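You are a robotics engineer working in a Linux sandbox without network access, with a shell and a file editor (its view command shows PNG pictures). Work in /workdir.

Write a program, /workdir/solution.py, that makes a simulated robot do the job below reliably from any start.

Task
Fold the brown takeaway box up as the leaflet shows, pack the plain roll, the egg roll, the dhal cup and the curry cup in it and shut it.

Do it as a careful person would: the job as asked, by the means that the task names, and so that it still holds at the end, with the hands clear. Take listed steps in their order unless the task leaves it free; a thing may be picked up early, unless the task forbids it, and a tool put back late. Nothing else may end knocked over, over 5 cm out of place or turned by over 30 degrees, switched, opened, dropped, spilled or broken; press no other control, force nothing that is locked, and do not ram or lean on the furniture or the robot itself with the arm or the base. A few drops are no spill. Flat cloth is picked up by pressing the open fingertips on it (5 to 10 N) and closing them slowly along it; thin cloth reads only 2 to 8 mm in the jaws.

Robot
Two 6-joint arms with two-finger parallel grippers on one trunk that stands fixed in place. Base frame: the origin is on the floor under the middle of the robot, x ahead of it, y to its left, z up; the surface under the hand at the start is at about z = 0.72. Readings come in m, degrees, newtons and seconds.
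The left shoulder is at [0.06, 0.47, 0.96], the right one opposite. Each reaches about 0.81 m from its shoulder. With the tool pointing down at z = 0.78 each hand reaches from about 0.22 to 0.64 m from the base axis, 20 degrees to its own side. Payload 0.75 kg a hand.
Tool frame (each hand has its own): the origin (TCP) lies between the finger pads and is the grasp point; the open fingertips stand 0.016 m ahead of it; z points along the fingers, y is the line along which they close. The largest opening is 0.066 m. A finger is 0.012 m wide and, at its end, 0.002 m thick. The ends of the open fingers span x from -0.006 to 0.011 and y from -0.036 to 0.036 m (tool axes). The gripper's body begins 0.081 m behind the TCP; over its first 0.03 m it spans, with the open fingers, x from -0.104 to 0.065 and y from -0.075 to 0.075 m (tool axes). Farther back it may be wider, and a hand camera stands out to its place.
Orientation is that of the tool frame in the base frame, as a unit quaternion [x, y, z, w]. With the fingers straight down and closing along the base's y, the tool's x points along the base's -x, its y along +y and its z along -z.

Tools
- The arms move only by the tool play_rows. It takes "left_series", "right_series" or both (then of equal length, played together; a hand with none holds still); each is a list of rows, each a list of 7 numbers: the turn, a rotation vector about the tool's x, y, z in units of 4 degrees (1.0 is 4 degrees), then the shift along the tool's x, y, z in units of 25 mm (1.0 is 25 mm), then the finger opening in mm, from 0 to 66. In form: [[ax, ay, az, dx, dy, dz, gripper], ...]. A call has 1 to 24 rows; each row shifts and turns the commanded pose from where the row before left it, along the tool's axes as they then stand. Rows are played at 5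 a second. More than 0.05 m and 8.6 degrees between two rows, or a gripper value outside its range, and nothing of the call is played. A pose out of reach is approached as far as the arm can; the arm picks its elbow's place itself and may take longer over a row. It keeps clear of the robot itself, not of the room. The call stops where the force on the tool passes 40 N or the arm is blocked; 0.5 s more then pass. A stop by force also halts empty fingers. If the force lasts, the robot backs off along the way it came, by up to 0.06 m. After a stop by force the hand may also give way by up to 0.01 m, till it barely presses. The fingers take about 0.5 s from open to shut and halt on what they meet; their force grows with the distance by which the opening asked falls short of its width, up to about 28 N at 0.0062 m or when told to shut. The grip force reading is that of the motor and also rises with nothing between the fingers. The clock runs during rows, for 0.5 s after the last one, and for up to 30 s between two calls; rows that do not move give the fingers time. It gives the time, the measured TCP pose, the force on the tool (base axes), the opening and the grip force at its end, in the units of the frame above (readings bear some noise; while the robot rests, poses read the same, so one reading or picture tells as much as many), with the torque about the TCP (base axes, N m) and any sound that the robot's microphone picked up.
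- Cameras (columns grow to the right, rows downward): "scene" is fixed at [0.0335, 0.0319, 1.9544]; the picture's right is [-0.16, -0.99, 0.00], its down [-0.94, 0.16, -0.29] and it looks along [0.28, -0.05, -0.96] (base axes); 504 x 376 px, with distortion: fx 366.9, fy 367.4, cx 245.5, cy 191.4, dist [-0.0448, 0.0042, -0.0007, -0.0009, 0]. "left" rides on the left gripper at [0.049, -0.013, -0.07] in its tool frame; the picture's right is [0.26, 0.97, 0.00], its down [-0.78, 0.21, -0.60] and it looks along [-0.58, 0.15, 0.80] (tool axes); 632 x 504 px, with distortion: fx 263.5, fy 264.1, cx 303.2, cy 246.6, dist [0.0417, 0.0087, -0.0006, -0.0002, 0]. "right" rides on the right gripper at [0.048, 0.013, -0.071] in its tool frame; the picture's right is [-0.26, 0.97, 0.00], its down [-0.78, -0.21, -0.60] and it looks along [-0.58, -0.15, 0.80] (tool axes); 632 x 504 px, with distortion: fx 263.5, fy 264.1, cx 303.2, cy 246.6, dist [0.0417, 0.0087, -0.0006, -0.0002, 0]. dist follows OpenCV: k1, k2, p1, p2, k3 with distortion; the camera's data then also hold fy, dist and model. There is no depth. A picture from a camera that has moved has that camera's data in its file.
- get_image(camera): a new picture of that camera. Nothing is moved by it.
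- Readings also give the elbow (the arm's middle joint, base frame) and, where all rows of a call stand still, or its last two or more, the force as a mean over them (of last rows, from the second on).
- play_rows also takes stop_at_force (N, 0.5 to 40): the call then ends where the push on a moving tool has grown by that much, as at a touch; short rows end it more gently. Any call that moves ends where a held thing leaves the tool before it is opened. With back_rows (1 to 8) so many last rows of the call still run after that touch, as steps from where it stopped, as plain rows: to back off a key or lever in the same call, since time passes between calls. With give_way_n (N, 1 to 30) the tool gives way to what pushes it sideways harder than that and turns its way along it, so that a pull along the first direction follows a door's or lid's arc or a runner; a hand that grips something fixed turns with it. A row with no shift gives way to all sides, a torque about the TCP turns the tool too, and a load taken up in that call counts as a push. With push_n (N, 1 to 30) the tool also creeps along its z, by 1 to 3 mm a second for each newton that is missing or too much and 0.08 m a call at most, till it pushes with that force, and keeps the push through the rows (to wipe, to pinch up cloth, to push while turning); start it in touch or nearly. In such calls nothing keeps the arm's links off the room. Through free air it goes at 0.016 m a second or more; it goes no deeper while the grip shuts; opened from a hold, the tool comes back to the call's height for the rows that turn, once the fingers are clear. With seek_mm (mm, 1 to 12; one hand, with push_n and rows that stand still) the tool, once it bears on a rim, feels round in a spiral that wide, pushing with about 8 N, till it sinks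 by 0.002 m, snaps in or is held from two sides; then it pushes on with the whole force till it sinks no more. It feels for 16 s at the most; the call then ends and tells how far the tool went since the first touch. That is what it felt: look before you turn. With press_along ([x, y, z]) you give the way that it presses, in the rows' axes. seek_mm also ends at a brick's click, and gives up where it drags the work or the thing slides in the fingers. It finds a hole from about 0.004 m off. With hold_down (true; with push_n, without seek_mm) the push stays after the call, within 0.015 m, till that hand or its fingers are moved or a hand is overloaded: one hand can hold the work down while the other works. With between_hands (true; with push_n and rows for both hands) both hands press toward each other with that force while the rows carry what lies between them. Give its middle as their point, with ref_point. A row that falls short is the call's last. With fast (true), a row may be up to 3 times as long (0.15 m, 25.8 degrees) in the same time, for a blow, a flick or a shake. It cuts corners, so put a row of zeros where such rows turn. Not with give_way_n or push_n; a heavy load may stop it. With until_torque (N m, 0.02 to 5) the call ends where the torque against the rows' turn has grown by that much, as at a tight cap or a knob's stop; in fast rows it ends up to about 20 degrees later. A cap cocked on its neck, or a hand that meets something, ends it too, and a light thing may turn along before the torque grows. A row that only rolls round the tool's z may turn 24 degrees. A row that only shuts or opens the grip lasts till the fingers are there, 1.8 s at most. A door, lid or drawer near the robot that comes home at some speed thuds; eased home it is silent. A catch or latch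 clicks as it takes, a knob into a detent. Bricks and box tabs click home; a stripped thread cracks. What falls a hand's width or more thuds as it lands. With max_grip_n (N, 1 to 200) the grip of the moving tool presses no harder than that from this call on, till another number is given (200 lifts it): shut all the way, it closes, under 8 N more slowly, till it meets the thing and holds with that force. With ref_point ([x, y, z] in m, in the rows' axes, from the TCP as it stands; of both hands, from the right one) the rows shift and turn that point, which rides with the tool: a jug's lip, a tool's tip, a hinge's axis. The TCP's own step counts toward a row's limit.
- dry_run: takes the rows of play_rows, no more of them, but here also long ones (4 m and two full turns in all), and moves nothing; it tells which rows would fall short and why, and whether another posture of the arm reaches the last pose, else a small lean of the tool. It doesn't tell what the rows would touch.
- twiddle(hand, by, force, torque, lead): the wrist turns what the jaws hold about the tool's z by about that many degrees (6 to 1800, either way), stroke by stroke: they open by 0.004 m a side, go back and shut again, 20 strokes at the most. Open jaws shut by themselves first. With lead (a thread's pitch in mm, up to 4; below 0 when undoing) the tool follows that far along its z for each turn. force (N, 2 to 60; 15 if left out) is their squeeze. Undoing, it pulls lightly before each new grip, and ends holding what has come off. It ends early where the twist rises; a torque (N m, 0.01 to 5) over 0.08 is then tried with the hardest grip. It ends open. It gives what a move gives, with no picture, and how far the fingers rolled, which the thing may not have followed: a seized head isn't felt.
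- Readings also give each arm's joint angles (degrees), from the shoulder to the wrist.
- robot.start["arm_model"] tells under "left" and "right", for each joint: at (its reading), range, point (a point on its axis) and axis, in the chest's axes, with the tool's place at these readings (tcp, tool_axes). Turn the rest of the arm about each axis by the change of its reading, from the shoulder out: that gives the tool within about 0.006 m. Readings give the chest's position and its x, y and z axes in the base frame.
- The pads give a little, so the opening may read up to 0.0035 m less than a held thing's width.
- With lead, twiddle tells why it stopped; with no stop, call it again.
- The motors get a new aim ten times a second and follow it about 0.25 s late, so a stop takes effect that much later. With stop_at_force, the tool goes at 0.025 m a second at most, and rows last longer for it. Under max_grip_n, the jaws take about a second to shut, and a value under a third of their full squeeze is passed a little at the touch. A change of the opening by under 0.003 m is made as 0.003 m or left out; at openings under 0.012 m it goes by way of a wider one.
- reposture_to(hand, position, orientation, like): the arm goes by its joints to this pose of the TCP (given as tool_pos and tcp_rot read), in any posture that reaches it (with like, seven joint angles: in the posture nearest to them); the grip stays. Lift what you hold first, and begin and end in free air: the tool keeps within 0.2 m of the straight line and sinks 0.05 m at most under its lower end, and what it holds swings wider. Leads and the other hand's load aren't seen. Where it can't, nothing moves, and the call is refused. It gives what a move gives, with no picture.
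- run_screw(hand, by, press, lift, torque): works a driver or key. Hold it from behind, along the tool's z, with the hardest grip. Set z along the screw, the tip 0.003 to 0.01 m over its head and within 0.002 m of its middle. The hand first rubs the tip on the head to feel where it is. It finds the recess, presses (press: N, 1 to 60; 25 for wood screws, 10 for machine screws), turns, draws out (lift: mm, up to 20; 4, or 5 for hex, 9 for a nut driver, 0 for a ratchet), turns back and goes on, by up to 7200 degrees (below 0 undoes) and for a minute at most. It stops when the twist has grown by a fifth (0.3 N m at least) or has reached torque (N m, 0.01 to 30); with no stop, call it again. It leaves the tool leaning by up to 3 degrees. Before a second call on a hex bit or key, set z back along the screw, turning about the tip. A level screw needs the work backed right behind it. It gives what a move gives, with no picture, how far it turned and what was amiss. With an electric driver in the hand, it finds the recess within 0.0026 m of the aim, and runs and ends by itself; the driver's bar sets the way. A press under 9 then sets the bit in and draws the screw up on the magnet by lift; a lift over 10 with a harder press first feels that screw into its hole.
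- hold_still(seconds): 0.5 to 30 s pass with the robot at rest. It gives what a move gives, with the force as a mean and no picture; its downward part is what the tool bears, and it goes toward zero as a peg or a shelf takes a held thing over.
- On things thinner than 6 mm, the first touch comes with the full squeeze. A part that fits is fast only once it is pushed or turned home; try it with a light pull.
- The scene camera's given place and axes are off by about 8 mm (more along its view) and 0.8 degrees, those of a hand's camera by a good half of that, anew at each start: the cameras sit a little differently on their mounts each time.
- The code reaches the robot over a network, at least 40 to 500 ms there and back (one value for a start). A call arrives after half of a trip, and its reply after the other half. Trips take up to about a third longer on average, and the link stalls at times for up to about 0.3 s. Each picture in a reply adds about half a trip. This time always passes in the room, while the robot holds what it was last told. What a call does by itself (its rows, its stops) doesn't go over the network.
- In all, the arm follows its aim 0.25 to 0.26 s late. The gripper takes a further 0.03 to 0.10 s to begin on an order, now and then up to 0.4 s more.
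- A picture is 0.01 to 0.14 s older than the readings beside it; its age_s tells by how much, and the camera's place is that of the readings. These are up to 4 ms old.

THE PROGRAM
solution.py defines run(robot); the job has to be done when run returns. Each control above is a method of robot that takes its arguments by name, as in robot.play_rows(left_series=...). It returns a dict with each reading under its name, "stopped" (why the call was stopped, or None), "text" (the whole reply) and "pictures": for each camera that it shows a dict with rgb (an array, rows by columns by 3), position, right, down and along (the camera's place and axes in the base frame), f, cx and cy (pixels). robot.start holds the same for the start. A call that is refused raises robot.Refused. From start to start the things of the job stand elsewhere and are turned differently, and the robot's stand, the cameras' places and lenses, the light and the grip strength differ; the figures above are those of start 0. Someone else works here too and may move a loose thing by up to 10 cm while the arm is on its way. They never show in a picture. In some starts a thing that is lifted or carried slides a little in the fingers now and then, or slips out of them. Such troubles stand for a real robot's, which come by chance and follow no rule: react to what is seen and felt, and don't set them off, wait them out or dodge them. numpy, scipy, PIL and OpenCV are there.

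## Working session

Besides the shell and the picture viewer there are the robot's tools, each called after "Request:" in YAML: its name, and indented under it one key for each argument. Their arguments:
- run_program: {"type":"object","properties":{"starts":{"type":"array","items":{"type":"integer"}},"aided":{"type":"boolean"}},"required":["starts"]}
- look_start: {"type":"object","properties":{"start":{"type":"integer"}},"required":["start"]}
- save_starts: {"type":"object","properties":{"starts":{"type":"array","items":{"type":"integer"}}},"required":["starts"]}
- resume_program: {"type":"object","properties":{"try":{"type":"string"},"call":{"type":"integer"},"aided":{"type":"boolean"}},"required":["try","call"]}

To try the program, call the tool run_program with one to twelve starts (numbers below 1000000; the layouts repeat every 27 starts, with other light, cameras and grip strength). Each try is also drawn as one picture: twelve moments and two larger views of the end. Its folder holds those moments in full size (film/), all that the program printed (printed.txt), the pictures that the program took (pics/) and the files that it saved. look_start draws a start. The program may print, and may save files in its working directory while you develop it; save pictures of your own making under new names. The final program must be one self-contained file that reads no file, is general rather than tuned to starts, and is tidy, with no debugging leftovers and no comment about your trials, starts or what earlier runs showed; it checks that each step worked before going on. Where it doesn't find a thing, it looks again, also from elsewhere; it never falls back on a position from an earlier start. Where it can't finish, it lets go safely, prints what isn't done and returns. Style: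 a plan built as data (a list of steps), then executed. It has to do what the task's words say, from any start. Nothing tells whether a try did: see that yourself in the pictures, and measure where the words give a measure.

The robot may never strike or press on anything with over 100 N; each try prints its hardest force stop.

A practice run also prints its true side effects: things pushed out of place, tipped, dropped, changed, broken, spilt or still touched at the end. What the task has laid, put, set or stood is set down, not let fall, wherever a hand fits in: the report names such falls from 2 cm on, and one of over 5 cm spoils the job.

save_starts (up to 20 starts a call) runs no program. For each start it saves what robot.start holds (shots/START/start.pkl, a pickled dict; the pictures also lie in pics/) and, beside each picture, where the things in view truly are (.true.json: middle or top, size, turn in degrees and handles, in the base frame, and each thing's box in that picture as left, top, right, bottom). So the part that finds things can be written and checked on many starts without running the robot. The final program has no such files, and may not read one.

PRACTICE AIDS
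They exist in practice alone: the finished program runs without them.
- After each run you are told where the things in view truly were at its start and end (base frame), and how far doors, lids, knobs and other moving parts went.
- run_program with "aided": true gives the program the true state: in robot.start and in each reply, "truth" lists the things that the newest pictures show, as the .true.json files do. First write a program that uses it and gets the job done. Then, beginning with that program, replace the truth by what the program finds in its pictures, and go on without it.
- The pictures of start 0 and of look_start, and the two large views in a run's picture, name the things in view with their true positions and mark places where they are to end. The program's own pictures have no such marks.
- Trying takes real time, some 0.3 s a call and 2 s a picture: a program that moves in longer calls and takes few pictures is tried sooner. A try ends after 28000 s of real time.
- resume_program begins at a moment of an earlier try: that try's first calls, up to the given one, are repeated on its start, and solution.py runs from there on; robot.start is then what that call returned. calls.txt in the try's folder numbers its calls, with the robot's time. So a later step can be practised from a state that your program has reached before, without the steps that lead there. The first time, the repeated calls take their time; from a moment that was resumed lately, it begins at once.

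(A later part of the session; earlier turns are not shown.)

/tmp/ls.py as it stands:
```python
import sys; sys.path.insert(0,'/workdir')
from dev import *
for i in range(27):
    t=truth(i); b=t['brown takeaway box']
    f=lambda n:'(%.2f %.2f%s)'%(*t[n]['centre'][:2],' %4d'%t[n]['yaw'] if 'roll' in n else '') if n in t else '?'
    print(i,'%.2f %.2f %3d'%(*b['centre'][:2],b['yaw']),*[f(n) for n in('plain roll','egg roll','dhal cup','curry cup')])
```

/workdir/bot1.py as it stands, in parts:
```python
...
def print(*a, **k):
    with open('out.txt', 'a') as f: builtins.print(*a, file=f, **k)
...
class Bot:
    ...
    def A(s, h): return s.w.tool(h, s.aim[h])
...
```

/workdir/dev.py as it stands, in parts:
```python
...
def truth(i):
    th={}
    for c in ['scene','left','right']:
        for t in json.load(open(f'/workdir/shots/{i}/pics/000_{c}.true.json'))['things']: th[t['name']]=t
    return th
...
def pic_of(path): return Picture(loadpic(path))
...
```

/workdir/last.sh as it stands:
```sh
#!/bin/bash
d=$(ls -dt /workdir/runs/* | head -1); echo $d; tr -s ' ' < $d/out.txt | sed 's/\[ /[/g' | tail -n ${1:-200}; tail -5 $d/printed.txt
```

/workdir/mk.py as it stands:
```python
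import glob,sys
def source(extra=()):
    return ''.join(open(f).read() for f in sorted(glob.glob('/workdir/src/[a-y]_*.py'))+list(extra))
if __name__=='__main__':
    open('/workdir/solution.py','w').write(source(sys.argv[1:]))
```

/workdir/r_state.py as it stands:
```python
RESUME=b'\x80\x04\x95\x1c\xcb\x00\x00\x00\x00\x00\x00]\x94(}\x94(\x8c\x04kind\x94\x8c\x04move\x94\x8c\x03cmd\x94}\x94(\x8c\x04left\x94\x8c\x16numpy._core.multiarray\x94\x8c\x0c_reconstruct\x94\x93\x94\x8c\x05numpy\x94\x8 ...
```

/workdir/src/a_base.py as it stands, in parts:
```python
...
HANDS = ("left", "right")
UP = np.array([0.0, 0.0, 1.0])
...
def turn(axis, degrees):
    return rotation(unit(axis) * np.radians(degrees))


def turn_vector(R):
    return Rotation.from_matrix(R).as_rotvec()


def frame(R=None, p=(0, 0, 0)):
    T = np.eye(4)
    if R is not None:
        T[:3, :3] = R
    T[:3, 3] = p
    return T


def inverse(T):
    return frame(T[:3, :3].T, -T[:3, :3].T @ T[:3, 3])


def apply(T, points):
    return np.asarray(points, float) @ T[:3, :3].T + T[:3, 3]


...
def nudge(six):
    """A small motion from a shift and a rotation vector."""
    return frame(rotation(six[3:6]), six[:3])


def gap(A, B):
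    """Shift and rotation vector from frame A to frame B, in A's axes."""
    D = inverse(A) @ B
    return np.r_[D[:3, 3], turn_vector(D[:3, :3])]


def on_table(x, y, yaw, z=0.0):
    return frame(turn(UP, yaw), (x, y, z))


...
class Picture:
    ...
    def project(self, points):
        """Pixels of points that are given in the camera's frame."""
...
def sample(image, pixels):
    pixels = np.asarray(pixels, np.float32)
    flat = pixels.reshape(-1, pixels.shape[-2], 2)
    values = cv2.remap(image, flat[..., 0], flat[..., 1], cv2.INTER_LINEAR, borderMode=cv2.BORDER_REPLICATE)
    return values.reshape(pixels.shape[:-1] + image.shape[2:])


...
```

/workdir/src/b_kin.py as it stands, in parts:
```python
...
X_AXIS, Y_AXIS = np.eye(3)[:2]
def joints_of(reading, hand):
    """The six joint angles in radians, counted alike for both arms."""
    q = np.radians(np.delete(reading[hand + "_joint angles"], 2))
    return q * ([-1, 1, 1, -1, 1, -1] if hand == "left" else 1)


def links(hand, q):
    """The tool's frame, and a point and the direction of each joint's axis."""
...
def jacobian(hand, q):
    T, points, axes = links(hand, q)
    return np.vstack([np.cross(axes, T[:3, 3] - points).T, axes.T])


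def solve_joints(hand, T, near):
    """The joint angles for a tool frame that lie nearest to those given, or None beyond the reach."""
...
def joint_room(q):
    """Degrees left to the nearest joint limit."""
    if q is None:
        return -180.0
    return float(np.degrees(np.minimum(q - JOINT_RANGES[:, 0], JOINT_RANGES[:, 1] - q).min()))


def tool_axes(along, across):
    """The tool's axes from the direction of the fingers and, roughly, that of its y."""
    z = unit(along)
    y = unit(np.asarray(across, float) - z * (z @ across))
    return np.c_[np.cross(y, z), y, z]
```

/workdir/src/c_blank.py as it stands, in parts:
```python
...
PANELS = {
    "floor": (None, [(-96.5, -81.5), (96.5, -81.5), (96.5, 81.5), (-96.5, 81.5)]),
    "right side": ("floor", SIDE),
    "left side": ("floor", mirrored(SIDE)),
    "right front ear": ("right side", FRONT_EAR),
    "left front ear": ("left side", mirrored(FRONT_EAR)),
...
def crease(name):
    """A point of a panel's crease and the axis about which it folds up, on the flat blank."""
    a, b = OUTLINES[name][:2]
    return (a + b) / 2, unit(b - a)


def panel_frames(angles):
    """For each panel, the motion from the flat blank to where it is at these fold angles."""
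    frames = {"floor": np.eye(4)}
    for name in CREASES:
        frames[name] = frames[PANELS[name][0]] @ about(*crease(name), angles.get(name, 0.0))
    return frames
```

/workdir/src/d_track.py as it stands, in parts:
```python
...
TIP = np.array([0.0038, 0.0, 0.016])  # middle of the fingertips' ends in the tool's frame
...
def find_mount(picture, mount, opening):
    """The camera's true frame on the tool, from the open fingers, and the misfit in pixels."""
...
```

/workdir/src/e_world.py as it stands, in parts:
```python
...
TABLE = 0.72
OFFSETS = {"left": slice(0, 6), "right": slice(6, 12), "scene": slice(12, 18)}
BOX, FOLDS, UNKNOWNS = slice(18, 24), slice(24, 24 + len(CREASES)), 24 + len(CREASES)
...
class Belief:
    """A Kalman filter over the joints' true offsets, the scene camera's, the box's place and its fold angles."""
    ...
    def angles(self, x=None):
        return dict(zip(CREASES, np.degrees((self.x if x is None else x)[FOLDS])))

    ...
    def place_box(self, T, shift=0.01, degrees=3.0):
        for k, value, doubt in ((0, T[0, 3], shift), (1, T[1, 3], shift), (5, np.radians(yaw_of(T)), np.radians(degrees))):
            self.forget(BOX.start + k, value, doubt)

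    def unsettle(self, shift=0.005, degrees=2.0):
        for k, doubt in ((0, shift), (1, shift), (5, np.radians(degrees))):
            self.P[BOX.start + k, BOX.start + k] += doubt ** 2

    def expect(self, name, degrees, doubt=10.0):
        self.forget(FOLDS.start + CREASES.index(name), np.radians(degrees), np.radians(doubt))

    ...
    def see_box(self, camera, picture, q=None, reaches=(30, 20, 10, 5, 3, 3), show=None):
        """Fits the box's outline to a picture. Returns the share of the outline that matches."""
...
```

View /workdir/start0/pics/000_scene.png

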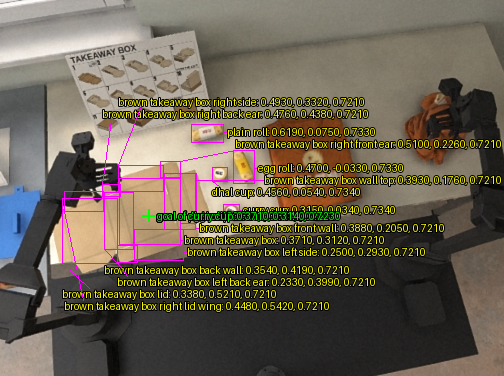

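```bash
cd /workdir; python3 /tmp/ls.py; python3 - <<'E'
import json
for t in json.load(open('shots/0/pics/000_scene.true.json'))['things']: print(t)
E
./last.sh 50
```

```text
0 0.37 0.31   9 (0.62 0.07    6) (0.47 -0.03  -77) (0.46 0.05) (0.32 0.03)
1 0.39 0.24  34 (0.45 -0.04  -96) (0.57 -0.15  -89) (0.32 -0.04) (0.28 -0.13)
2 0.42 0.29 -15 (0.53 0.01  -86) (0.53 -0.09  -77) (0.39 -0.04) (0.30 -0.01)
3 0.39 0.30 -34 (0.52 0.05  -90) (0.51 -0.03  -85) (0.40 0.06) (0.32 0.05)
4 0.43 0.21  36 (0.58 -0.02  -11) (0.47 -0.14  -94) (0.40 -0.04) (0.34 -0.12)
5 0.53 0.33  -7 (0.38 0.04  172) (0.60 0.06 -106) (0.47 0.05) (0.51 -0.03)
6 0.48 0.20  -4 (0.58 -0.04  -97) (0.53 -0.15  -81) (0.33 -0.11) (0.47 -0.06)
7 0.41 0.20  17 (0.56 -0.07  -88) (0.51 -0.14  101) (0.39 -0.07) (0.30 -0.10)
8 0.44 0.22  13 (0.48 -0.01  -80) (0.51 -0.09  -79) (0.30 -0.09) (0.29 -0.01)
9 0.44 0.22   4 (0.57 -0.08  -52) (0.44 -0.05 -177) (0.30 0.04) (0.29 -0.09)
10 0.48 0.18  -1 (0.59 -0.11 -108) (0.43 -0.12 -167) (0.34 -0.02) (0.35 -0.12)
11 0.50 0.26  13 (0.56 -0.01  -93) (0.42 0.02  -95) (0.30 -0.09) (0.39 -0.08)
12 0.38 0.17 -10 (0.42 -0.06   85) (0.57 -0.11   73) (0.34 -0.15) (0.45 -0.13)
13 0.49 0.26  -5 (0.57 0.01  -95) (0.62 -0.10  -90) (0.41 0.04) (0.46 -0.06)
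14 0.38 0.25 -22 (0.51 0.01  -91) (0.43 -0.07   97) (0.32 -0.06) (0.63 -0.08)
15 0.38 0.24  11 (0.54 0.01 -106) (0.45 -0.10  -84) (0.33 -0.03) (0.43 -0.03)
16 0.47 0.19  18 (0.53 -0.05 -111) (0.58 -0.14  -90) (0.36 -0.05) (0.35 -0.15)
17 0.42 0.21  -3 (0.49 -0.04  -88) (0.55 -0.15  -91) (0.33 -0.10) (0.42 -0.11)
18 0.47 0.27  16 (0.50 0.01  -98) (0.55 -0.07  -79) (0.32 -0.09) (0.35 0.04)
19 0.44 0.34  10 (0.42 0.05  -93) (0.60 0.06  -90) (0.30 -0.01) (0.29 0.09)
20 0.40 0.23  22 (0.48 0.01  -90) (0.53 -0.08  -97) (0.42 -0.10) (0.32 -0.02)
21 0.40 0.28  -1 (0.56 0.04   78) (0.57 -0.03  -89) (0.28 0.04) (0.39 -0.03)
22 0.41 0.18   3 (0.54 -0.07  -95) (0.55 -0.13  -87) (0.38 -0.05) (0.44 -0.14)
23 0.49 0.26  -9 (0.58 0.01   86) (0.59 -0.08  -81) (0.34 -0.07) (0.46 -0.06)
24 0.44 0.31 -18 (0.58 0.12  -89) (0.54 0.03 -108) (0.33 0.01) (0.40 0.03)
25 0.46 0.15  15 (0.56 -0.05  -90) (0.48 -0.16  -92) (0.36 -0.06) (0.35 -0.15)
26 0.44 0.21  -5 (0.56 -0.06  -84) (0.57 -0.14  -74) (0.29 -0.09) (0.39 -0.09)
{'name': 'brown takeaway box', 'centre': [0.371, 0.312, 0.721], 'size': [0.193, 0.163, 0.003], 'yaw': 9.0, 'tilt': 0, 'foot_top_z': [0.72, 0.723], 'box': [119, 178, 180, 244]}
{'name': 'plain roll', 'centre': [0.619, 0.075, 0.733], 'size': [0.042, 0.115, 0.027], 'yaw': 6.0, 'tilt': 0, 'foot_top_z': [0.72, 0.747], 'box': [191, 124, 223, 142]}
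{'name': 'brown takeaway box inside', 'top': [0.371, 0.314, 0.723], 'size': [0.166, 0.126], 'yaw': 9.0}
{'name': 'egg roll', 'centre': [0.47, -0.033, 0.733], 'size': [0.042, 0.115, 0.027], 'yaw': -77.0, 'tilt': 0, 'foot_top_z': [0.72, 0.747], 'box': [233, 150, 254, 183]}
{'name': 'dhal cup', 'centre': [0.456, 0.054, 0.734], 'size': [0.051, 0.051, 0.028], 'yaw': -112.0, 'tilt': 0, 'foot_top_z': [0.72, 0.748], 'box': [212, 167, 227, 181]}
{'name': 'curry cup', 'centre': [0.315, 0.034, 0.734], 'size': [0.051, 0.051, 0.028], 'yaw': -126.0, 'tilt': 0, 'foot_top_z': [0.72, 0.748], 'box': [223, 204, 239, 219]}
{'name': 'brown takeaway box back wall', 'centre': [0.354, 0.419, 0.721], 'moves': 'turns', 'axis': [0.99, 0.16, 0.0], 'pivot': [0.358, 0.393, 0.721], 'now': -0.0, 'shut_open': [90.0, 0.0], 'box': [104, 192, 133, 249]}
{'name': 'brown takeaway box right back ear', 'centre': [0.476, 0.438, 0.721], 'handles': [[0.468, 0.46, 0.721]], 'moves': 'turns', 'axis': [0.99, 0.16, 0.0], 'pivot': [0.481, 0.409, 0.721], 'now': 0.0, 'shut_open': [90.0, 0.0], 'box': [102, 184, 120, 196]}
{'name': 'brown takeaway box right side', 'centre': [0.493, 0.332, 0.721], 'moves': 'turns', 'axis': [0.16, -0.99, 0.0], 'pivot': [0.466, 0.328, 0.721], 'now': 0.0, 'shut_open': [90.0, 0.0], 'box': [118, 165, 163, 191]}
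{'name': 'brown takeaway box left back ear', 'centre': [0.233, 0.399, 0.721], 'handles': [[0.24, 0.423, 0.721]], 'moves': 'turns', 'axis': [0.99, 0.16, 0.0], 'pivot': [0.237, 0.37, 0.721], 'now': 0.0, 'shut_open': [90.0, 0.0], 'box': [117, 245, 137, 262]}
{'name': 'brown takeaway box left side', 'centre': [0.25, 0.293, 0.721], 'moves': 'turns', 'axis': [-0.16, 0.99, 0.0], 'pivot': [0.276, 0.297, 0.721], 'now': -0.0, 'shut_open': [90.0, 0.0], 'box': [134, 229, 183, 260]}
{'name': 'brown takeaway box lid', 'centre': [0.338, 0.521, 0.721], 'moves': 'turns', 'axis': [0.99, 0.16, 0.0], 'pivot': [0.35, 0.445, 0.721], 'now': -0.0, 'shut_open': [90.0, 0.0], 'box': [62, 198, 117, 263]}
{'name': 'brown takeaway box front wall', 'centre': [0.388, 0.205, 0.721], 'moves': 'turns', 'axis': [-0.99, -0.16, 0.0], 'pivot': [0.384, 0.232, 0.721], 'now': -0.0, 'shut_open': [90.0, 0.0], 'box': [164, 173, 195, 229]}
{'name': 'brown takeaway box right lid wing', 'centre': [0.448, 0.542, 0.721], 'handles': [[0.463, 0.557, 0.721]], 'moves': 'turns', 'axis': [0.16, -0.99, 0.0], 'pivot': [0.429, 0.535, 0.721], 'now': 0.0, 'shut_open': [90.0, 0.0], 'box': [64, 191, 103, 211]}
{'name': 'brown takeaway box wall top', 'centre': [0.393, 0.176, 0.721], 'moves': 'turns', 'axis': [-0.99, -0.16, 0.0], 'pivot': [0.393, 0.179, 0.721], 'now': -0.0, 'shut_open': [90.0, 0.0], 'box': [180, 173, 196, 223]}
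{'name': 'brown takeaway box right front ear', 'centre': [0.51, 0.226, 0.721], 'handles': [[0.509, 0.203, 0.721]], 'moves': 'turns', 'axis': [-0.99, -0.16, 0.0], 'pivot': [0.506, 0.255, 0.721], 'now': -0.0, 'shut_open': [90.0, 0.0], 'box': [160, 161, 180, 177]}
/workdir/runs/021_start0
 #1 look left match 0.91 box [0.3708 0.3121] 9.0 | TRUE box=[0.371, 0.312, 0.721],9.0,tilt0
 #3 look left match 0.82 box [0.3702 0.3123] 9.1 | TRUE box=[0.371, 0.312, 0.721],9.0,tilt0
 #5 look left match 0.97 box [0.37 0.3124] 9.1 | TRUE box=[0.371, 0.312, 0.721],9.0,tilt0
 t press RS 0.0 w 0.066 0.0 A [91.1 1.2] B [157. -1.2] F [1.9 -1.8 28.8] Ty 1.26
 t closed RS -0.0 w 0.0581 13.5 A [90.8 0.7] B [148.8 -2.1] F [-4.5 1.8 27. ] Ty 0.29
 t 0 RS 3.1 w 0.0581 13.0 A [91. 1.3] B [149.1 1.2] F [3.6 -1.5 19.4] Ty 0.72
 t 4 RS 7.5 w 0.0579 12.5 A [90.6 1.1] B [148.4 5. ] F [5.3 -2.1 18. ] Ty 0.69
 t 8 RS 11.7 w 0.0576 12.5 A [90.8 1.4] B [147.9 9.1] F [6.2 -3. 18.6] Ty 0.72
 t 12 RS 16.6 w 0.0572 13.6 A [91.2 2. ] B [147.2 14.1] F [6.5 -1.6 20.1] Ty 0.69
 t 17 RS 21.4 w 0.057 11.8 A [90.9 1.7] B [145.4 18.2] F [6.7 -3.2 18.1] Ty 0.6
 t 22 RS 4.6 w 0.0216 0.0 A [94.3 1.8] B [114.5 9.4] F [-1.8 -0.7 16.2] Ty 0.18
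 #18 look left match 0.90 box [0.3737 0.3154] 9.5 | TRUE RS=5 box=[0.374, 0.314, 0.722],10.0,tilt0
 t press RS 4.6 w 0.066 1.6 A [90.6 0.4] B [156.5 -1.9] F [1.3 -2.3 29.5] Ty 1.22
 t closed RS 4.6 w 0.0561 12.2 A [92.4 0.4] B [148.5 -2.5] F [-6.1 1.6 26.9] Ty 0.2
 t 0 RS 7.7 w 0.0561 11.5 A [92. 0.7] B [148.1 0.5] F [5. -3. 18.8] Ty 0.66
 t 4 RS 12.0 w 0.0559 13.8 A [92.4 1.2] B [148.2 4.9] F [4.8 -1.5 17.9] Ty 0.64
 t 8 RS 16.4 w 0.0557 13.5 A [92. 0.9] B [147.2 8.5] F [6. -2.3 18.5] Ty 0.64
 t 12 RS 20.8 w 0.0554 12.4 A [92.4 1.4] B [146.6 12.8] F [5. -2.7 18.8] Ty 0.67
 t 17 RS 23.0 w 0.0502 6.8 A [97.8 2.1] B [145.9 16.6] F [5.7 -3.9 15.7] Ty 0.5
 t 22 RS 27.6 w 0.0497 13.9 A [97.9 1.5] B [144.2 19.6] F [5.9 -3.4 18.1] Ty 0.57
 t 28 RS 33.1 w 0.0495 12.0 A [98.2 2.1] B [142.2 24.8] F [4.2 -2. 15.6] Ty 0.42
 t 35 RS 40.0 w 0.0493 12.3 A [97.5 2.4] B [138.3 30.1] F [5.7 -2.3 16.6] Ty 0.35
 t 42 RS 46.5 w 0.0491 14.0 A [98. 3.2] B [135.1 35.3] F [1.4 -1.2 28.4] Ty 0.53
 t 49 RS 52.9 w 0.0488 13.8 A [97.8 2.8] B [131. 38.6] F [1.2 -1.5 30.2] Ty 0.52
 t 56 RS 59.6 w 0.0488 13.8 A [97.2 3.1] B [125.8 42.6] F [-1. -1.3 31.1] Ty 0.42
```

```bash
cd /workdir; cat > /tmp/top.py <<'E'
import sys; sys.path.insert(0,'/workdir')
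from dev import *
ims=[]
S=280
for i in range(27):
    p=pic_of(f'shots/{i}/pics/000_scene.png')
    xs=np.arange(0.85,0.12,-1/S); ys=np.arange(0.72,-0.55,-1/S)
    P=np.stack([*np.meshgrid(xs,ys,indexing='ij'),np.full((len(xs),len(ys)),0.72)],-1)
    im=sample(p.rgb,p.project(apply(inverse(p.pose),P)))[:,:,::-1].astype(np.uint8).copy()
    def px(x,y): return (int((0.72-y)*S),int((0.85-x)*S))
    cv2.circle(im,px(0.06,-0.47),int(0.6*S),(0,0,255),1); cv2.circle(im,px(0.06,0.47),int(0.6*S),(255,0,0),1)
    cv2.putText(im,str(i),(3,14),0,0.5,(0,255,255),1); ims.append(im)
    if i<27: print(i,[(k[:9],np.round(t['centre'][:2],2).tolist(),np.round(t.get('size',[0])[:2],2).tolist(),t.get('yaw')) for k,t in truth(i).items() if not k.startswith(('brown','plain','egg','dhal','curry'))]) if i%3==0 else None
ims.append(np.zeros_like(ims[0]))
cv2.imwrite('v/a.png',np.vstack([np.hstack(ims[k:k+4]) for k in range(0,28,4)]))
E
python3 /tmp/top.py
```

```text
0 []
3 []
6 []
9 [('folded or', [0.48, -0.32], [0.29, 0.37], -91.0)]
12 [('folded or', [0.47, -0.37], [0.29, 0.37], -89.0)]
15 []
18 []
21 []
24 []
```

View /workdir/v/a.png

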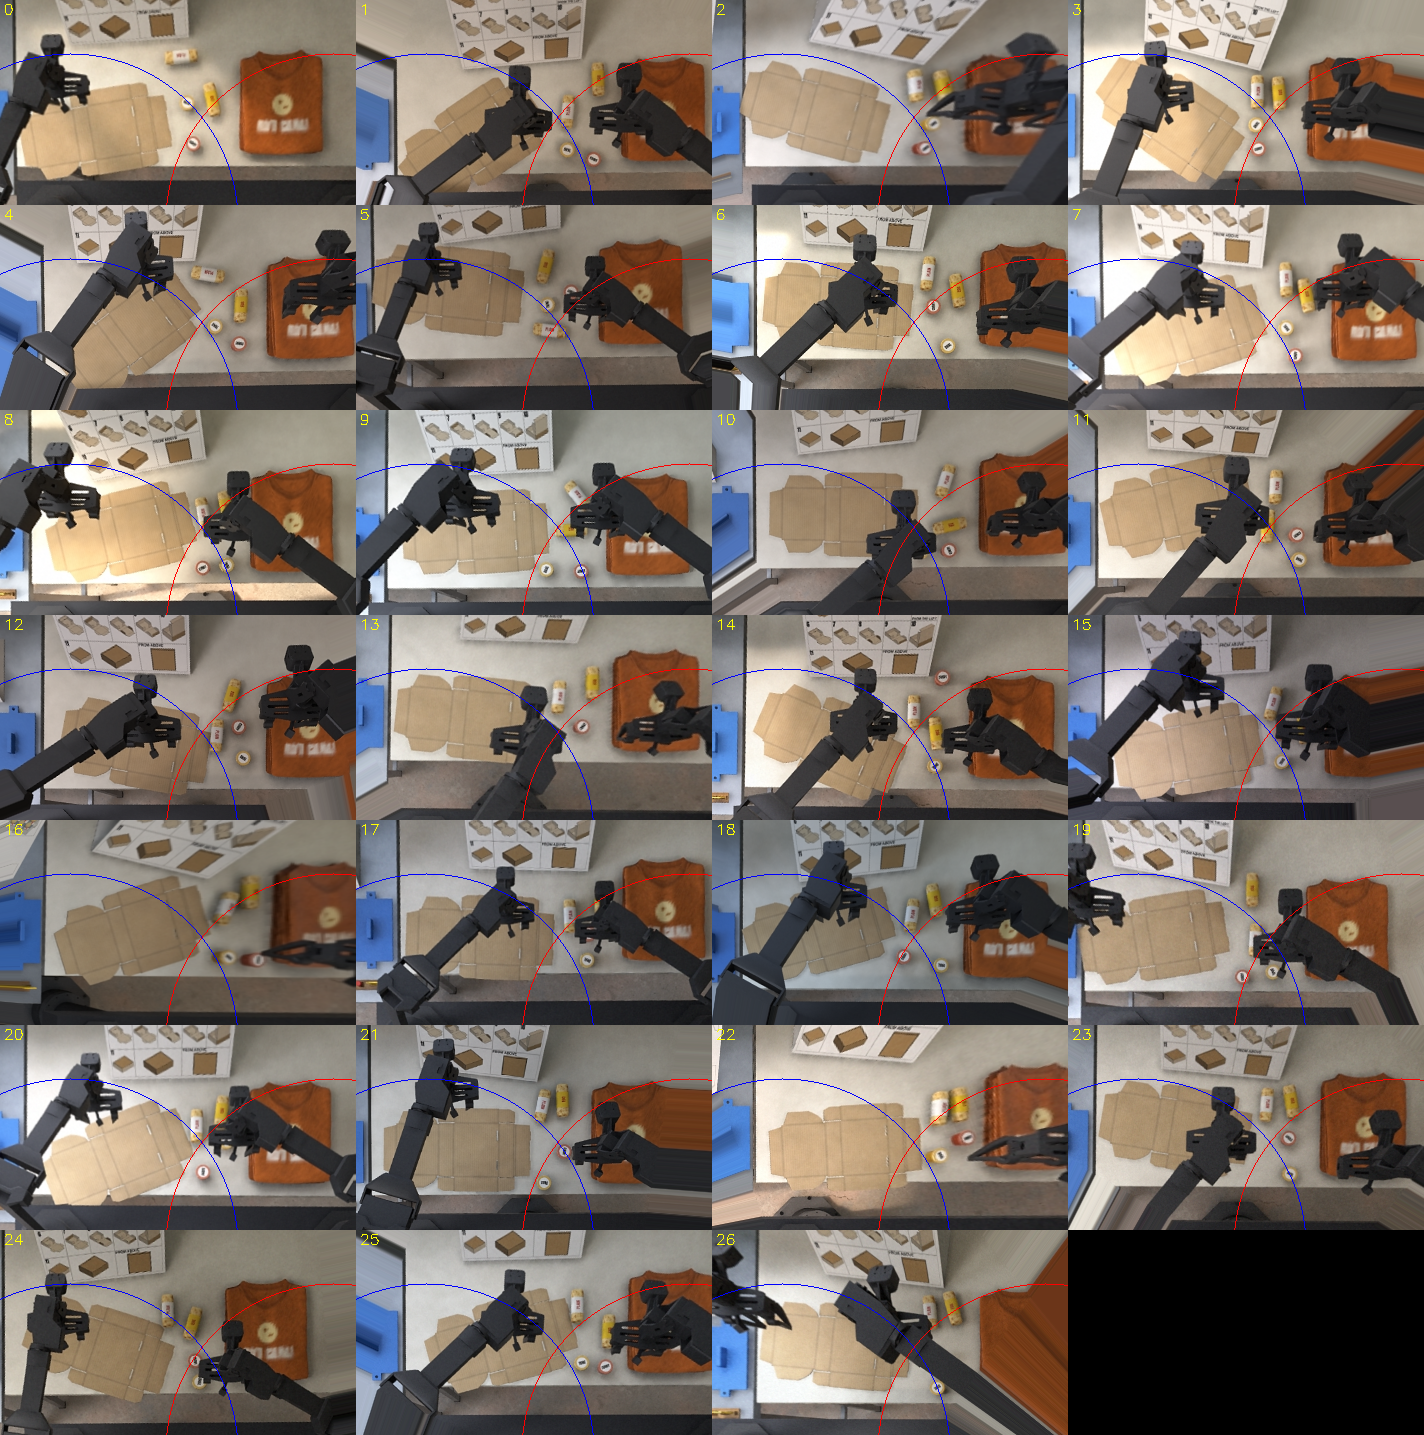

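```bash
cd /workdir
cat > src/f_rig.py <<'E'


# ---------------------------------------------------------------- moving and looking

FRICTION = np.radians([0.35, 0.62, 0.48, 0.25, 0.25, 0.35])  # how far each joint trails its command
SAG = np.radians([0.0, 0.35, -0.25, 0.0, 0.0, 0.0])
STIFFNESS = np.array([90.0, 300.0, 220.0, 30.0, 75.0, 15.0])  # N m per radian
OPEN = 0.066


class Trouble(Exception):
    """A step did not go as it should."""


def line(A, B, step=0.03, degrees=7.0):
    """Frames from A (left out) to B."""
    six = gap(A, B)
    count = int(max(np.linalg.norm(six[:3]) / step, np.degrees(np.linalg.norm(six[3:])) / degrees)) + 1
    return [A @ nudge(six * (k + 1) / count) for k in range(count)]


def tip_at(R, point, local=TIP):
    """The tool's frame with these axes that puts a point of the tool on the given one."""
    return frame(R, np.asarray(point, float) - R @ local)


def raised(T, height):
    return frame(p=UP * height) @ T


class Rig:
    """The robot, moved by where its tools truly are to be."""

    def __init__(self, robot):
        self.robot, self.reading, self.belief = robot, robot.start, Belief()
        self.opening = {hand: robot.start[hand + "_width"] for hand in HANDS}
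        self.aim, self.sent, self.heading = {}, {}, {}
        for hand in HANDS:
            self.take_stock(hand)

    def take_stock(self, hand):
        self.aim[hand], self.heading[hand] = self.joints(hand), np.zeros(6)
        self.sent[hand] = links(hand, self.joints(hand))[0]

    def joints(self, hand):
        return joints_of(self.reading, hand)

    def width(self, hand):
        return self.reading[hand + "_width"]

    def tool(self, hand):
        return self.belief.tool(hand, self.joints(hand))

    def aimed(self, hand):
        return self.belief.tool(hand, self.aim[hand])

    def solve(self, hand, poses, near=None):
        """Joint readings along these true poses, or None where one is out of reach."""
        offset = self.belief.x[OFFSETS[hand]]
        path = [self.aim[hand] if near is None else near]
        for T in poses:
            q = solve_joints(hand, T, path[-1] + offset)
            if q is None or joint_room(q - offset) < 1.5:
                return None
            path.append(q - offset)
        return path[1:]

    def play(self, hand, poses, opening=None, force=(0, 0, 0), at=TIP, **options):
        """Moves through true poses, one a row, bearing on the point `at` of the tool with the force."""
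        path = self.solve(hand, poses)
        if path is None:
            raise Trouble(f"the {hand} hand does not reach there")
        forces = np.broadcast_to(force, (len(poses), 3))
        wrenches = [np.r_[F, np.cross(T[:3, :3] @ at, F)] for T, F in zip(poses, forces)]
        self.follow(hand, path, opening, wrenches, **options)

    def follow(self, hand, path, opening=None, wrenches=None, **options):
        openings = np.broadcast_to(self.opening[hand] if opening is None else opening, len(path))
        steps, last, heading, sent = [], self.aim[hand], self.heading[hand], self.sent[hand]
        for k, q in enumerate(path):
            heading = np.clip(heading + (q - last) / np.radians(0.1), -1, 1)
            give = 0 if wrenches is None else jacobian(hand, q).T @ wrenches[k] / STIFFNESS
            for T in line(sent, links(hand, q - SAG + FRICTION * heading + give)[0], 0.048, 8.4):
                six = gap(sent, T)
                row = [*np.degrees(six[3:]) / 4, *six[:3] / 0.025, np.clip(openings[k], 0, OPEN) * 1000]
                steps.append(([float(value) for value in row], q, heading, T, openings[k]))
                sent = T
            last = q
        for first in range(0, len(steps), 24):
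            batch = steps[first:first + 24]
            self.reading = self.robot.play_rows(**{hand + "_series": [step[0] for step in batch]}, **options)
            _, self.aim[hand], self.heading[hand], self.sent[hand], self.opening[hand] = batch[-1]
            if self.reading["stopped"]:
                self.take_stock(hand)
                raise Trouble(f"the {hand} hand was stopped: {self.reading['stopped']}")

    def go(self, hand, T, opening=None, step=0.03, degrees=7.0, **options):
        self.play(hand, line(self.aimed(hand), T, step, degrees), opening, **options)

    def grip(self, hand, opening, rows=3, **options):
        self.play(hand, [self.aimed(hand)] * rows, opening, **options)

    def swing(self, hand, q, opening=None):
        """Goes by the joints."""
        count = int(np.abs(q - self.aim[hand]).max() / np.radians(6.5)) + 1
        self.follow(hand, list(np.linspace(self.aim[hand], q, count + 1)[1:]), opening)

    def posture(self, hand, poses):
        """The joints at the first of these poses from which all are reached with most room, and that room."""
        best = (None, -1.0)
        for roll in (-2.0, 2.0):
            path = self.solve(hand, poses, np.array([0, 0, np.pi / 2, 0, np.pi / 2, roll]))
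            if path is not None and np.abs(np.diff(path, axis=0)).max(initial=0) < 1.2:
                best = max(best, (path[0], min(map(joint_room, path))), key=lambda option: option[1])
        return best

    def travel(self, hand, T, opening=None, clear=0.13):
        """Goes up, over and down to a pose; the fingertips pass this high over the table."""
        def above(T):
            return raised(T, max(0.0, TABLE + clear - apply(T, TIP)[2]))

        q, _ = self.posture(hand, [above(T), T])
        if q is None:
            raise Trouble(f"the {hand} hand does not reach there")
        up = self.solve(hand, line(self.aimed(hand), above(self.aimed(hand))))
        start = up[-1] if up else self.aim[hand]
        count = int(np.abs(q - start).max() / np.radians(6.5)) + 1
        over = self.solve(hand, [above(self.belief.tool(hand, p)) for p in np.linspace(start, q, count + 1)[1:]], start)
        over = over or list(np.linspace(start, q, count + 1)[1:])
        if up:
            self.follow(hand, up) if opening is not None and len(up) > 1 else over.__setitem__(slice(0, 0), up)
        self.follow(hand, over + self.solve(hand, line(above(T), T), q), opening)

    def picture(self, camera):
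        return Picture(self.robot.get_image(camera=camera)["pictures"][camera])

    def look(self, camera):
        """Takes a picture and fits the box to it."""
        return self.belief.see_box(camera, self.picture(camera), None if camera == "scene" else self.joints(camera))

    def find_mounts(self):
        for hand in HANDS:
            picture = Picture(self.robot.start["pictures"][hand])
            nominal = inverse(links(hand, self.joints(hand))[0]) @ picture.pose
            self.belief.mounts[hand] = find_mount(picture, nominal, self.width(hand))[0]
E
cat > devrig.py <<'E'


import pickle, builtins, copy, traceback
def print(*a, **k):
    with open('out.txt', 'a') as f: builtins.print(*a, file=f, **k)
np.set_printoptions(precision=4, suppress=True, linewidth=200)
def true_box(truth):
    b = [t for t in truth if t['name'] == 'brown takeaway box'][0]
    return on_table(*b['centre'][:2], b['yaw'], 0.7215)
def short(n): return ''.join(w[0] for w in n.split()).upper() if n != 'lid' else 'lid'
class Spy:
    """Logs every call; keeps the newest truth of each thing."""
    def __init__(s, robot):
        s.r = robot; s.start = robot.start; s.log = []; s.truth = {}; s.fresh = set(); s.rig = None; s.tag = ''; s.take(robot.start)
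    def take(s, r):
        s.fresh = set()
        for t in r.get('truth') or []: s.truth[t['name']] = t; s.fresh.add(t['name'])
    def __getattr__(s, name):
        def call(**kw):
            if s.log and s.rig is not None and s.log[-1]['kind'] != 'old': s.log[-1]['state'] = s.state()
            r = getattr(s.r, name)(**kw); s.take(r)
            e = dict(kind=name, kw=kw, r={k: v for k, v in r.items() if k != 'pictures'}, tag=s.tag)
            if name == 'get_image':
                c = kw['camera']; e.update(kind='pic', cam=c, pic=r['pictures'][c], q=None if c == 'scene' else s.rig.joints(c), before=copy.deepcopy(s.rig.belief))
            else:
                extra = [l for l in r['text'].split('\n') if not l.startswith(('left_', 'right_', 'chest', 't:', 'stop', 'left joints', 'right joints'))]
                if extra or r['stopped']: print(f'   >> #{len(s.log) + 1}', r['stopped'], extra)
            s.log.append(e); return r
        return call
    def state(s):
        d = {k: v for k, v in vars(s.rig).items() if k not in ('robot', 'belief')}
        d['reading'] = {k: v for k, v in d['reading'].items() if k not in ('pictures', 'truth', 'arm_model')}
        return pickle.dumps((d, vars(s.rig.belief), s.truth))
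    def save(s):
        if s.log and s.log[-1]['kind'] != 'old': s.log[-1]['state'] = s.state()
        for e in s.log:
            if 'before' in e and not isinstance(e['before'], dict): e['before'] = vars(e['before'])
        pickle.dump(s.log, open('log.pkl', 'wb'))
    def ang(s, n): return s.truth.get('brown takeaway box ' + n, {}).get('now', np.nan)
    def box(s): return true_box(list(s.truth.values()))
    def tstate(s):
        out = ' '.join(f"{short(k[19:])}={t['now']:.0f}{'' if k in s.fresh else '?'}" for k, t in s.truth.items() if 'now' in t and k.startswith('brown') and abs(t['now']) >= 0.5)
        t = s.truth.get('brown takeaway box')
        return out + (f" box={t['centre']},{t['yaw']},t{t['tilt']}" if t else '')
def begin(robot, cls=None):
    global SPY
    SPY = spy = Spy(robot)
    if 'RESUME' in globals():
        d, b, truth = pickle.loads(RESUME); spy.truth = {**truth, **spy.truth}
        rig = (cls or Rig).__new__(cls or Rig); vars(rig).update(d); rig.robot = spy; rig.belief = Belief(); vars(rig.belief).update(b)
        spy.log = [dict(kind='old')] * RESUME_AT
    else:
        rig = (cls or Rig)(spy); rig.find_mounts()
    spy.rig = rig
    return rig
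def say(rig, h, tag='', G=None):
    Bi = inverse(rig.belief.box() if G is None else G); M = Bi @ rig.tool(h); A = Bi @ rig.aimed(h)
    print(f'#{len(SPY.log)}', tag, h[0], 'aim', (apply(A, TIP) * 1000).round(0), 'err', ((apply(M, TIP) - apply(A, TIP)) * 1000).round(1), np.degrees(turn_vector(M[:3, :3] @ A[:3, :3].T)).round(1), 'F', (Bi[:3, :3] @ rig.reading[h + '_force']).round(0), 'w', round(1000 * rig.width(h), 1), rig.reading[h + '_gripper_force'], SPY.tstate())
def see(rig, cam, tag=''):
    SPY.tag = tag; m = rig.look(cam); w = rig.belief
    print(f'#{len(SPY.log)} look', cam, tag, 'm %.2f' % m, w.x[BOX][:2].round(4), np.degrees(w.x[BOX][5]).round(1), ' '.join(f'{short(k)}={v:.0f}' for k, v in w.angles().items() if abs(v) > 1), '| TRUE', SPY.tstate())
def hinge(rig, name):
    point, axis = crease(name)
    return rig.belief.box() @ panel_frames(rig.belief.angles())[PANELS[name][0]] @ frame(np.c_[np.cross(UP, axis), -axis, UP], point)
def run(robot):
    rig = begin(robot)
    try: test(rig)
    except Exception: print(traceback.format_exc())
    SPY.save()
E
cat > res.py <<'E'
"""res.py runprefix n -> writes r_state.py holding the logged state"""
import sys,glob,pickle
d=sorted(glob.glob(f'/workdir/runs/{sys.argv[1]}*'))[0]; n=int(sys.argv[2])
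log=pickle.load(open(d+'/log.pkl','rb'))
open('/workdir/r_state.py','w').write('RESUME=%r\nRESUME_AT=%d\n'%(log[n-1]['state'],n)); print(d)
E
cat > t9.py <<'E'
def test(rig):
    h='left'; w=rig.belief
    w.place_box(SPY.box(),0.001,0.4); see(rig,h)
    name='right side'; s=1
    def pose(t,x,z,g): return G@tip_at(turn(Y_AXIS,-t)@tool_axes(-UP,s*X_AXIS),[x,0,z],TIP+[0,-s*g/2,0])
    def rep(t):
        M=inverse(SPY.box()@inverse(w.box())@G)@rig.tool(h); g=rig.width(h)
        print(f'#{len(SPY.log)} t',t,'ang',SPY.ang(name),'w',round(g*1000,1),rig.reading['left_gripper_force'],'A',(1000*apply(M,TIP+[0,-s*g/2,0]))[::2].round(1),'Fxz',(G[:3,:3].T@rig.reading['left_force']).round(0)[::2],SPY.truth['brown takeaway box']['centre'],SPY.truth['brown takeaway box']['tilt'])
    G=hinge(rig,name)
    rig.travel(h,pose(0,-0.03,0.1,OPEN),OPEN); see(rig,h); G=hinge(rig,name)
    rig.go(h,pose(0,-0.006,0.03,OPEN)); see(rig,h); G=hinge(rig,name)
    kw=dict(force=-28*UP,at=TIP+[0,-s*0.026,0])
    rig.go(h,pose(-2,-0.005,0.015,OPEN),step=0.01); rig.go(h,pose(-2,-0.005,0.002,OPEN),step=0.004)
    rig.play(h,[pose(-2,-0.005,0.001,OPEN)]*3,**kw); rep('press')
    for top,rest in ((13,0),(36,4),(55,14)):
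        rig.play(h,[pose(-2.5,0,0.001,0.052)]*6,0,max_grip_n=14,**kw); rep('closed')
        rig.play(h,[pose(t,0,0.001,0.052) for t in np.linspace(0,top,int(top/4)+2)],0,**kw); rep(top)
        rig.play(h,[pose(t,0,0.001,0.052) for t in np.linspace(top,rest,int(top/7)+2)],0,**kw); rep(rest)
        rig.play(h,[pose(rest,0,0.001,0.062)]*2+[pose(t,0,0.001,0.062) for t in np.linspace(rest,-2.5,4)],0.062,**kw); rep('open')
    kw=dict(force=-20*UP,at=TIP+[0,-s*0.01,0])
    for g in (0.05,0.04,0.03,0.02,0.01,0.004):
        rig.play(h,[pose(0,-0.001,0.001,g)]*2,g-0.002,max_grip_n=20,**kw); rep(g)
    for g in (0.02,0.04,0.05):
        rig.play(h,[pose(0,-0.001,0.001,g)]*2,g,**kw); rep(g)
    rig.go(h,pose(0,-0.001,0.02,0.05)); rep('up'); w.expect(name,50); w.unsettle(); see(rig,h)
E
python3 mk.py devrig.py t9.py
```

```text
(no output)
```

Request:
run_program:
  starts: [17]
  aided: true

```text
start 17: the program ran to its end; ended at 45 s after 31 calls; force stops 0; side effects: none; picture: runs/022_start17/film.png
truly, at the start (base frame, m): brown takeaway box middle [0.417, 0.207, 0.721], turned -3.0 degrees; plain roll middle [0.489, -0.044, 0.733], turned -88.0 degrees; brown takeaway box inside top [0.417, 0.209, 0.723], turned -3.0 degrees; egg roll middle [0.553, -0.154, 0.733], turned -91.0 degrees; dhal cup middle [0.33, -0.102, 0.734], turned 67.0 degrees; curry cup middle [0.422, -0.109, 0.734], turned -92.0 degrees; brown takeaway box front wall middle [0.413, 0.099, 0.721], turned to -0.0 degrees (shut 90.0, open 0.0); brown takeaway box wall top middle [0.411, 0.069, 0.721], turned to -0.0 degrees (shut 90.0, open 0.0); brown takeaway box left side middle [0.294, 0.213, 0.721], turned to -0.0 degrees (shut 90.0, open 0.0); brown takeaway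 box left front ear middle [0.29, 0.105, 0.721], turned to -0.0 degrees (shut 90.0, open 0.0); brown takeaway box inner wall middle [0.41, 0.04, 0.721], turned to -0.0 degrees (shut 90.0, open 0.0); brown takeaway box back wall middle [0.422, 0.316, 0.721], turned to -0.0 degrees (shut 90.0, open 0.0); brown takeaway box right side middle [0.54, 0.202, 0.721], turned to 0.0 degrees (shut 90.0, open 0.0); brown takeaway box right front ear middle [0.536, 0.095, 0.721], turned to -0.0 degrees (shut 90.0, open 0.0); brown takeaway box left back ear middle [0.299, 0.32, 0.721], turned to 0.0 degrees (shut 90.0, open 0.0); brown takeaway box right back ear middle [0.545, 0.31, 0.721], turned to 0.0 degrees (shut 90.0, open 0.0)
truly, at the end (base frame, m): brown takeaway box middle [0.402, 0.213, 0.722], turned -2.0 degrees; plain roll middle [0.489, -0.044, 0.733], turned -88.0 degrees; brown takeaway box inside top [0.402, 0.215, 0.723], turned -2.0 degrees; egg roll middle [0.553, -0.154, 0.733], turned -91.0 degrees; dhal cup middle [0.33, -0.102, 0.734], turned 67.0 degrees; curry cup middle [0.422, -0.109, 0.734], turned -92.0 degrees; brown takeaway box right side middle [0.524, 0.209, 0.729], turned to 16.2 degrees (shut 90.0, open 0.0); brown takeaway box right front ear middle [0.52, 0.102, 0.729], turned to 0.0 degrees (shut 90.0, open 0.0); brown takeaway box front wall middle [0.398, 0.105, 0.722], turned to 0.5 degrees (shut 90.0, open 0.0); brown takeaway box back wall middle [0.405, 0.321, 0.722], turned to -0.0 degrees (shut 90.0, open 0.0); brown takeaway box wall top middle [0.397, 0.075, 0.722], turned to -0.0 degrees (shut 90.0, open 0.0); brown takeaway box inner wall middle [0.396, 0.045, 0.722], turned to -0.0 degrees (shut 90.0, open 0.0); brown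 takeaway box right lid wing middle [0.521, 0.424, 0.722], turned to 1.0 degrees (shut 90.0, open 0.0); leaflet middle [0.77, 0.097, 0.841], turned -92.0 degrees; brown takeaway box left side middle [0.278, 0.217, 0.722], turned to 0.0 degrees (shut 90.0, open 0.0); brown takeaway box lid middle [0.408, 0.424, 0.722], turned to 0.0 degrees (shut 90.0, open 0.0)
truly, parts that move: brown takeaway box front wall turns from 90 (shut) to 0 (open) degrees: -0 at the start, -0 to 0.8 on the way, 0.5 at the end; brown takeaway box wall top turns from 90 (shut) to 0 (open) degrees: -0 at the start, -0 to -0 on the way, -0 at the end; brown takeaway box left side turns from 90 (shut) to 0 (open) degrees: -0 at the start, -0 to -0 on the way, 0 at the end; brown takeaway box left front ear turns from 90 (shut) to 0 (open) degrees: -0 at the start, -0 to -0 on the way, -0 at the end; brown takeaway box inner wall turns from 90 (shut) to 0 (open) degrees: -0 at the start, -0 to -0 on the way, -0 at the end; brown takeaway box back wall turns from 90 (shut) to 0 (open) degrees: -0 at the start, -0 to 1.2 on the way, -0 at the end; brown takeaway box right side turns from 90 (shut) to 0 (open) degrees: 0 at the start, 0 to 64.7 on the way, 16.2 at the end; brown takeaway box right front ear turns from 90 (shut) to 0 (open) degrees: -0 at the start, -0 to 0.1 on the way, 0 at the end
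```

```bash
cd /workdir; ./last.sh
```

```text
/workdir/runs/022_start17
#1 look left m 0.90 [0.4176 0.2064] -2.8 | TRUE box=[0.417, 0.207, 0.721],-3.0,t0
#3 look left m 0.93 [0.4184 0.2062] -3.2 | TRUE box=[0.417, 0.207, 0.721],-3.0,t0
#5 look left m 1.00 [0.4188 0.2059] -3.2 | TRUE box=[0.417, 0.207, 0.721],-3.0,t0
#8 t press ang 0.0 w 65.1 0.0 A [-3.1 3.3] Fxz [-12. 32.] [0.418, 0.207, 0.721] 0
#9 t closed ang -0.0 w 57.5 13.0 A [-2.3 3.3] Fxz [0. 29.] [0.42, 0.207, 0.721] 0
#10 t 13 ang 16.9 w 56.8 12.4 A [-4.2 3.6] Fxz [8. 23.] [0.42, 0.207, 0.721] 0
#11 t 0 ang 2.8 w 57.5 15.0 A [-3.1 3.4] Fxz [-7. 27.] [0.42, 0.207, 0.721] 0
#12 t open ang 2.5 w 60.0 0.1 A [-1.7 2.9] Fxz [-15. 31.] [0.42, 0.207, 0.722] 0
#13 t closed ang 3.6 w 55.4 12.2 A [-1.7 2.9] Fxz [11. 20.] [0.423, 0.206, 0.721] 0
#14 t 36 ang 40.1 w 49.9 11.4 A [0.6 4.8] Fxz [11. 17.] [0.419, 0.206, 0.721] 0
#15 t 4 ang 8.3 w 49.7 12.2 A [4.4 4. ] Fxz [-5. 27.] [0.417, 0.208, 0.722] 0
#16 t open ang 9.1 w 61.4 0.0 A [6.1 3.8] Fxz [-14. 30.] [0.413, 0.209, 0.721] 0
#17 t closed ang 8.4 w 49.2 12.5 A [4.3 3.2] Fxz [7. 23.] [0.416, 0.208, 0.722] 0
#18 t 55 ang 64.7 w 48.8 13.4 A [-1.6 3.3] Fxz [-2. 33.] [0.416, 0.208, 0.721] 0
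#19 t 14 ang 23.6 w 48.8 13.2 A [2.9 4. ] Fxz [-5. 28.] [0.417, 0.209, 0.722] 0
#20 t open ang 23.3 w 61.6 0.1 A [3.4 2.7] Fxz [-11. 29.] [0.416, 0.209, 0.721] 0
#21 t 0.05 ang 23.3 w 47.6 0.0 A [2.3 3.5] Fxz [9. 14.] [0.418, 0.208, 0.721] 0
#22 t 0.04 ang 26.5 w 41.9 14.9 A [6.3 4.9] Fxz [12. 14.] [0.416, 0.209, 0.721] 0
#23 t 0.03 ang 29.9 w 37.3 17.1 A [8.8 7. ] Fxz [6. 18.] [0.412, 0.21, 0.722] 0
#24 t 0.02 ang 32.1 w 34.3 20.0 A [11.4 9. ] Fxz [13. 17.] [0.409, 0.211, 0.721] 0
#25 t 0.01 ang 33.6 w 32.2 19.3 A [11.9 10.7] Fxz [11. 16.] [0.405, 0.212, 0.721] 0
#26 t 0.004 ang 35.0 w 30.6 18.2 A [12.7 11.3] Fxz [12. 17.] [0.403, 0.213, 0.721] 0
#27 t 0.02 ang 33.6 w 30.6 18.2 A [13.5 10.8] Fxz [-6. 27.] [0.403, 0.213, 0.722] 0
#28 t 0.04 ang 15.8 w 42.1 5.8 A [10.3 4.9] Fxz [-14. 28.] [0.402, 0.213, 0.723] 1
#29 t 0.05 ang 4.4 w 51.3 3.7 A [10.2 2.4] Fxz [-13. 27.] [0.401, 0.213, 0.729] 4
#30 t up ang 16.2 w 50.1 0.0 A [10. 13.2] Fxz [2. -3.] [0.402, 0.213, 0.722] 0
#31 look left m 0.46 [0.4062 0.212 ] -3.5 RS=41 | TRUE FW=0 RS=16 RLW=1 box=[0.402, 0.213, 0.722],-2.0,t0
```

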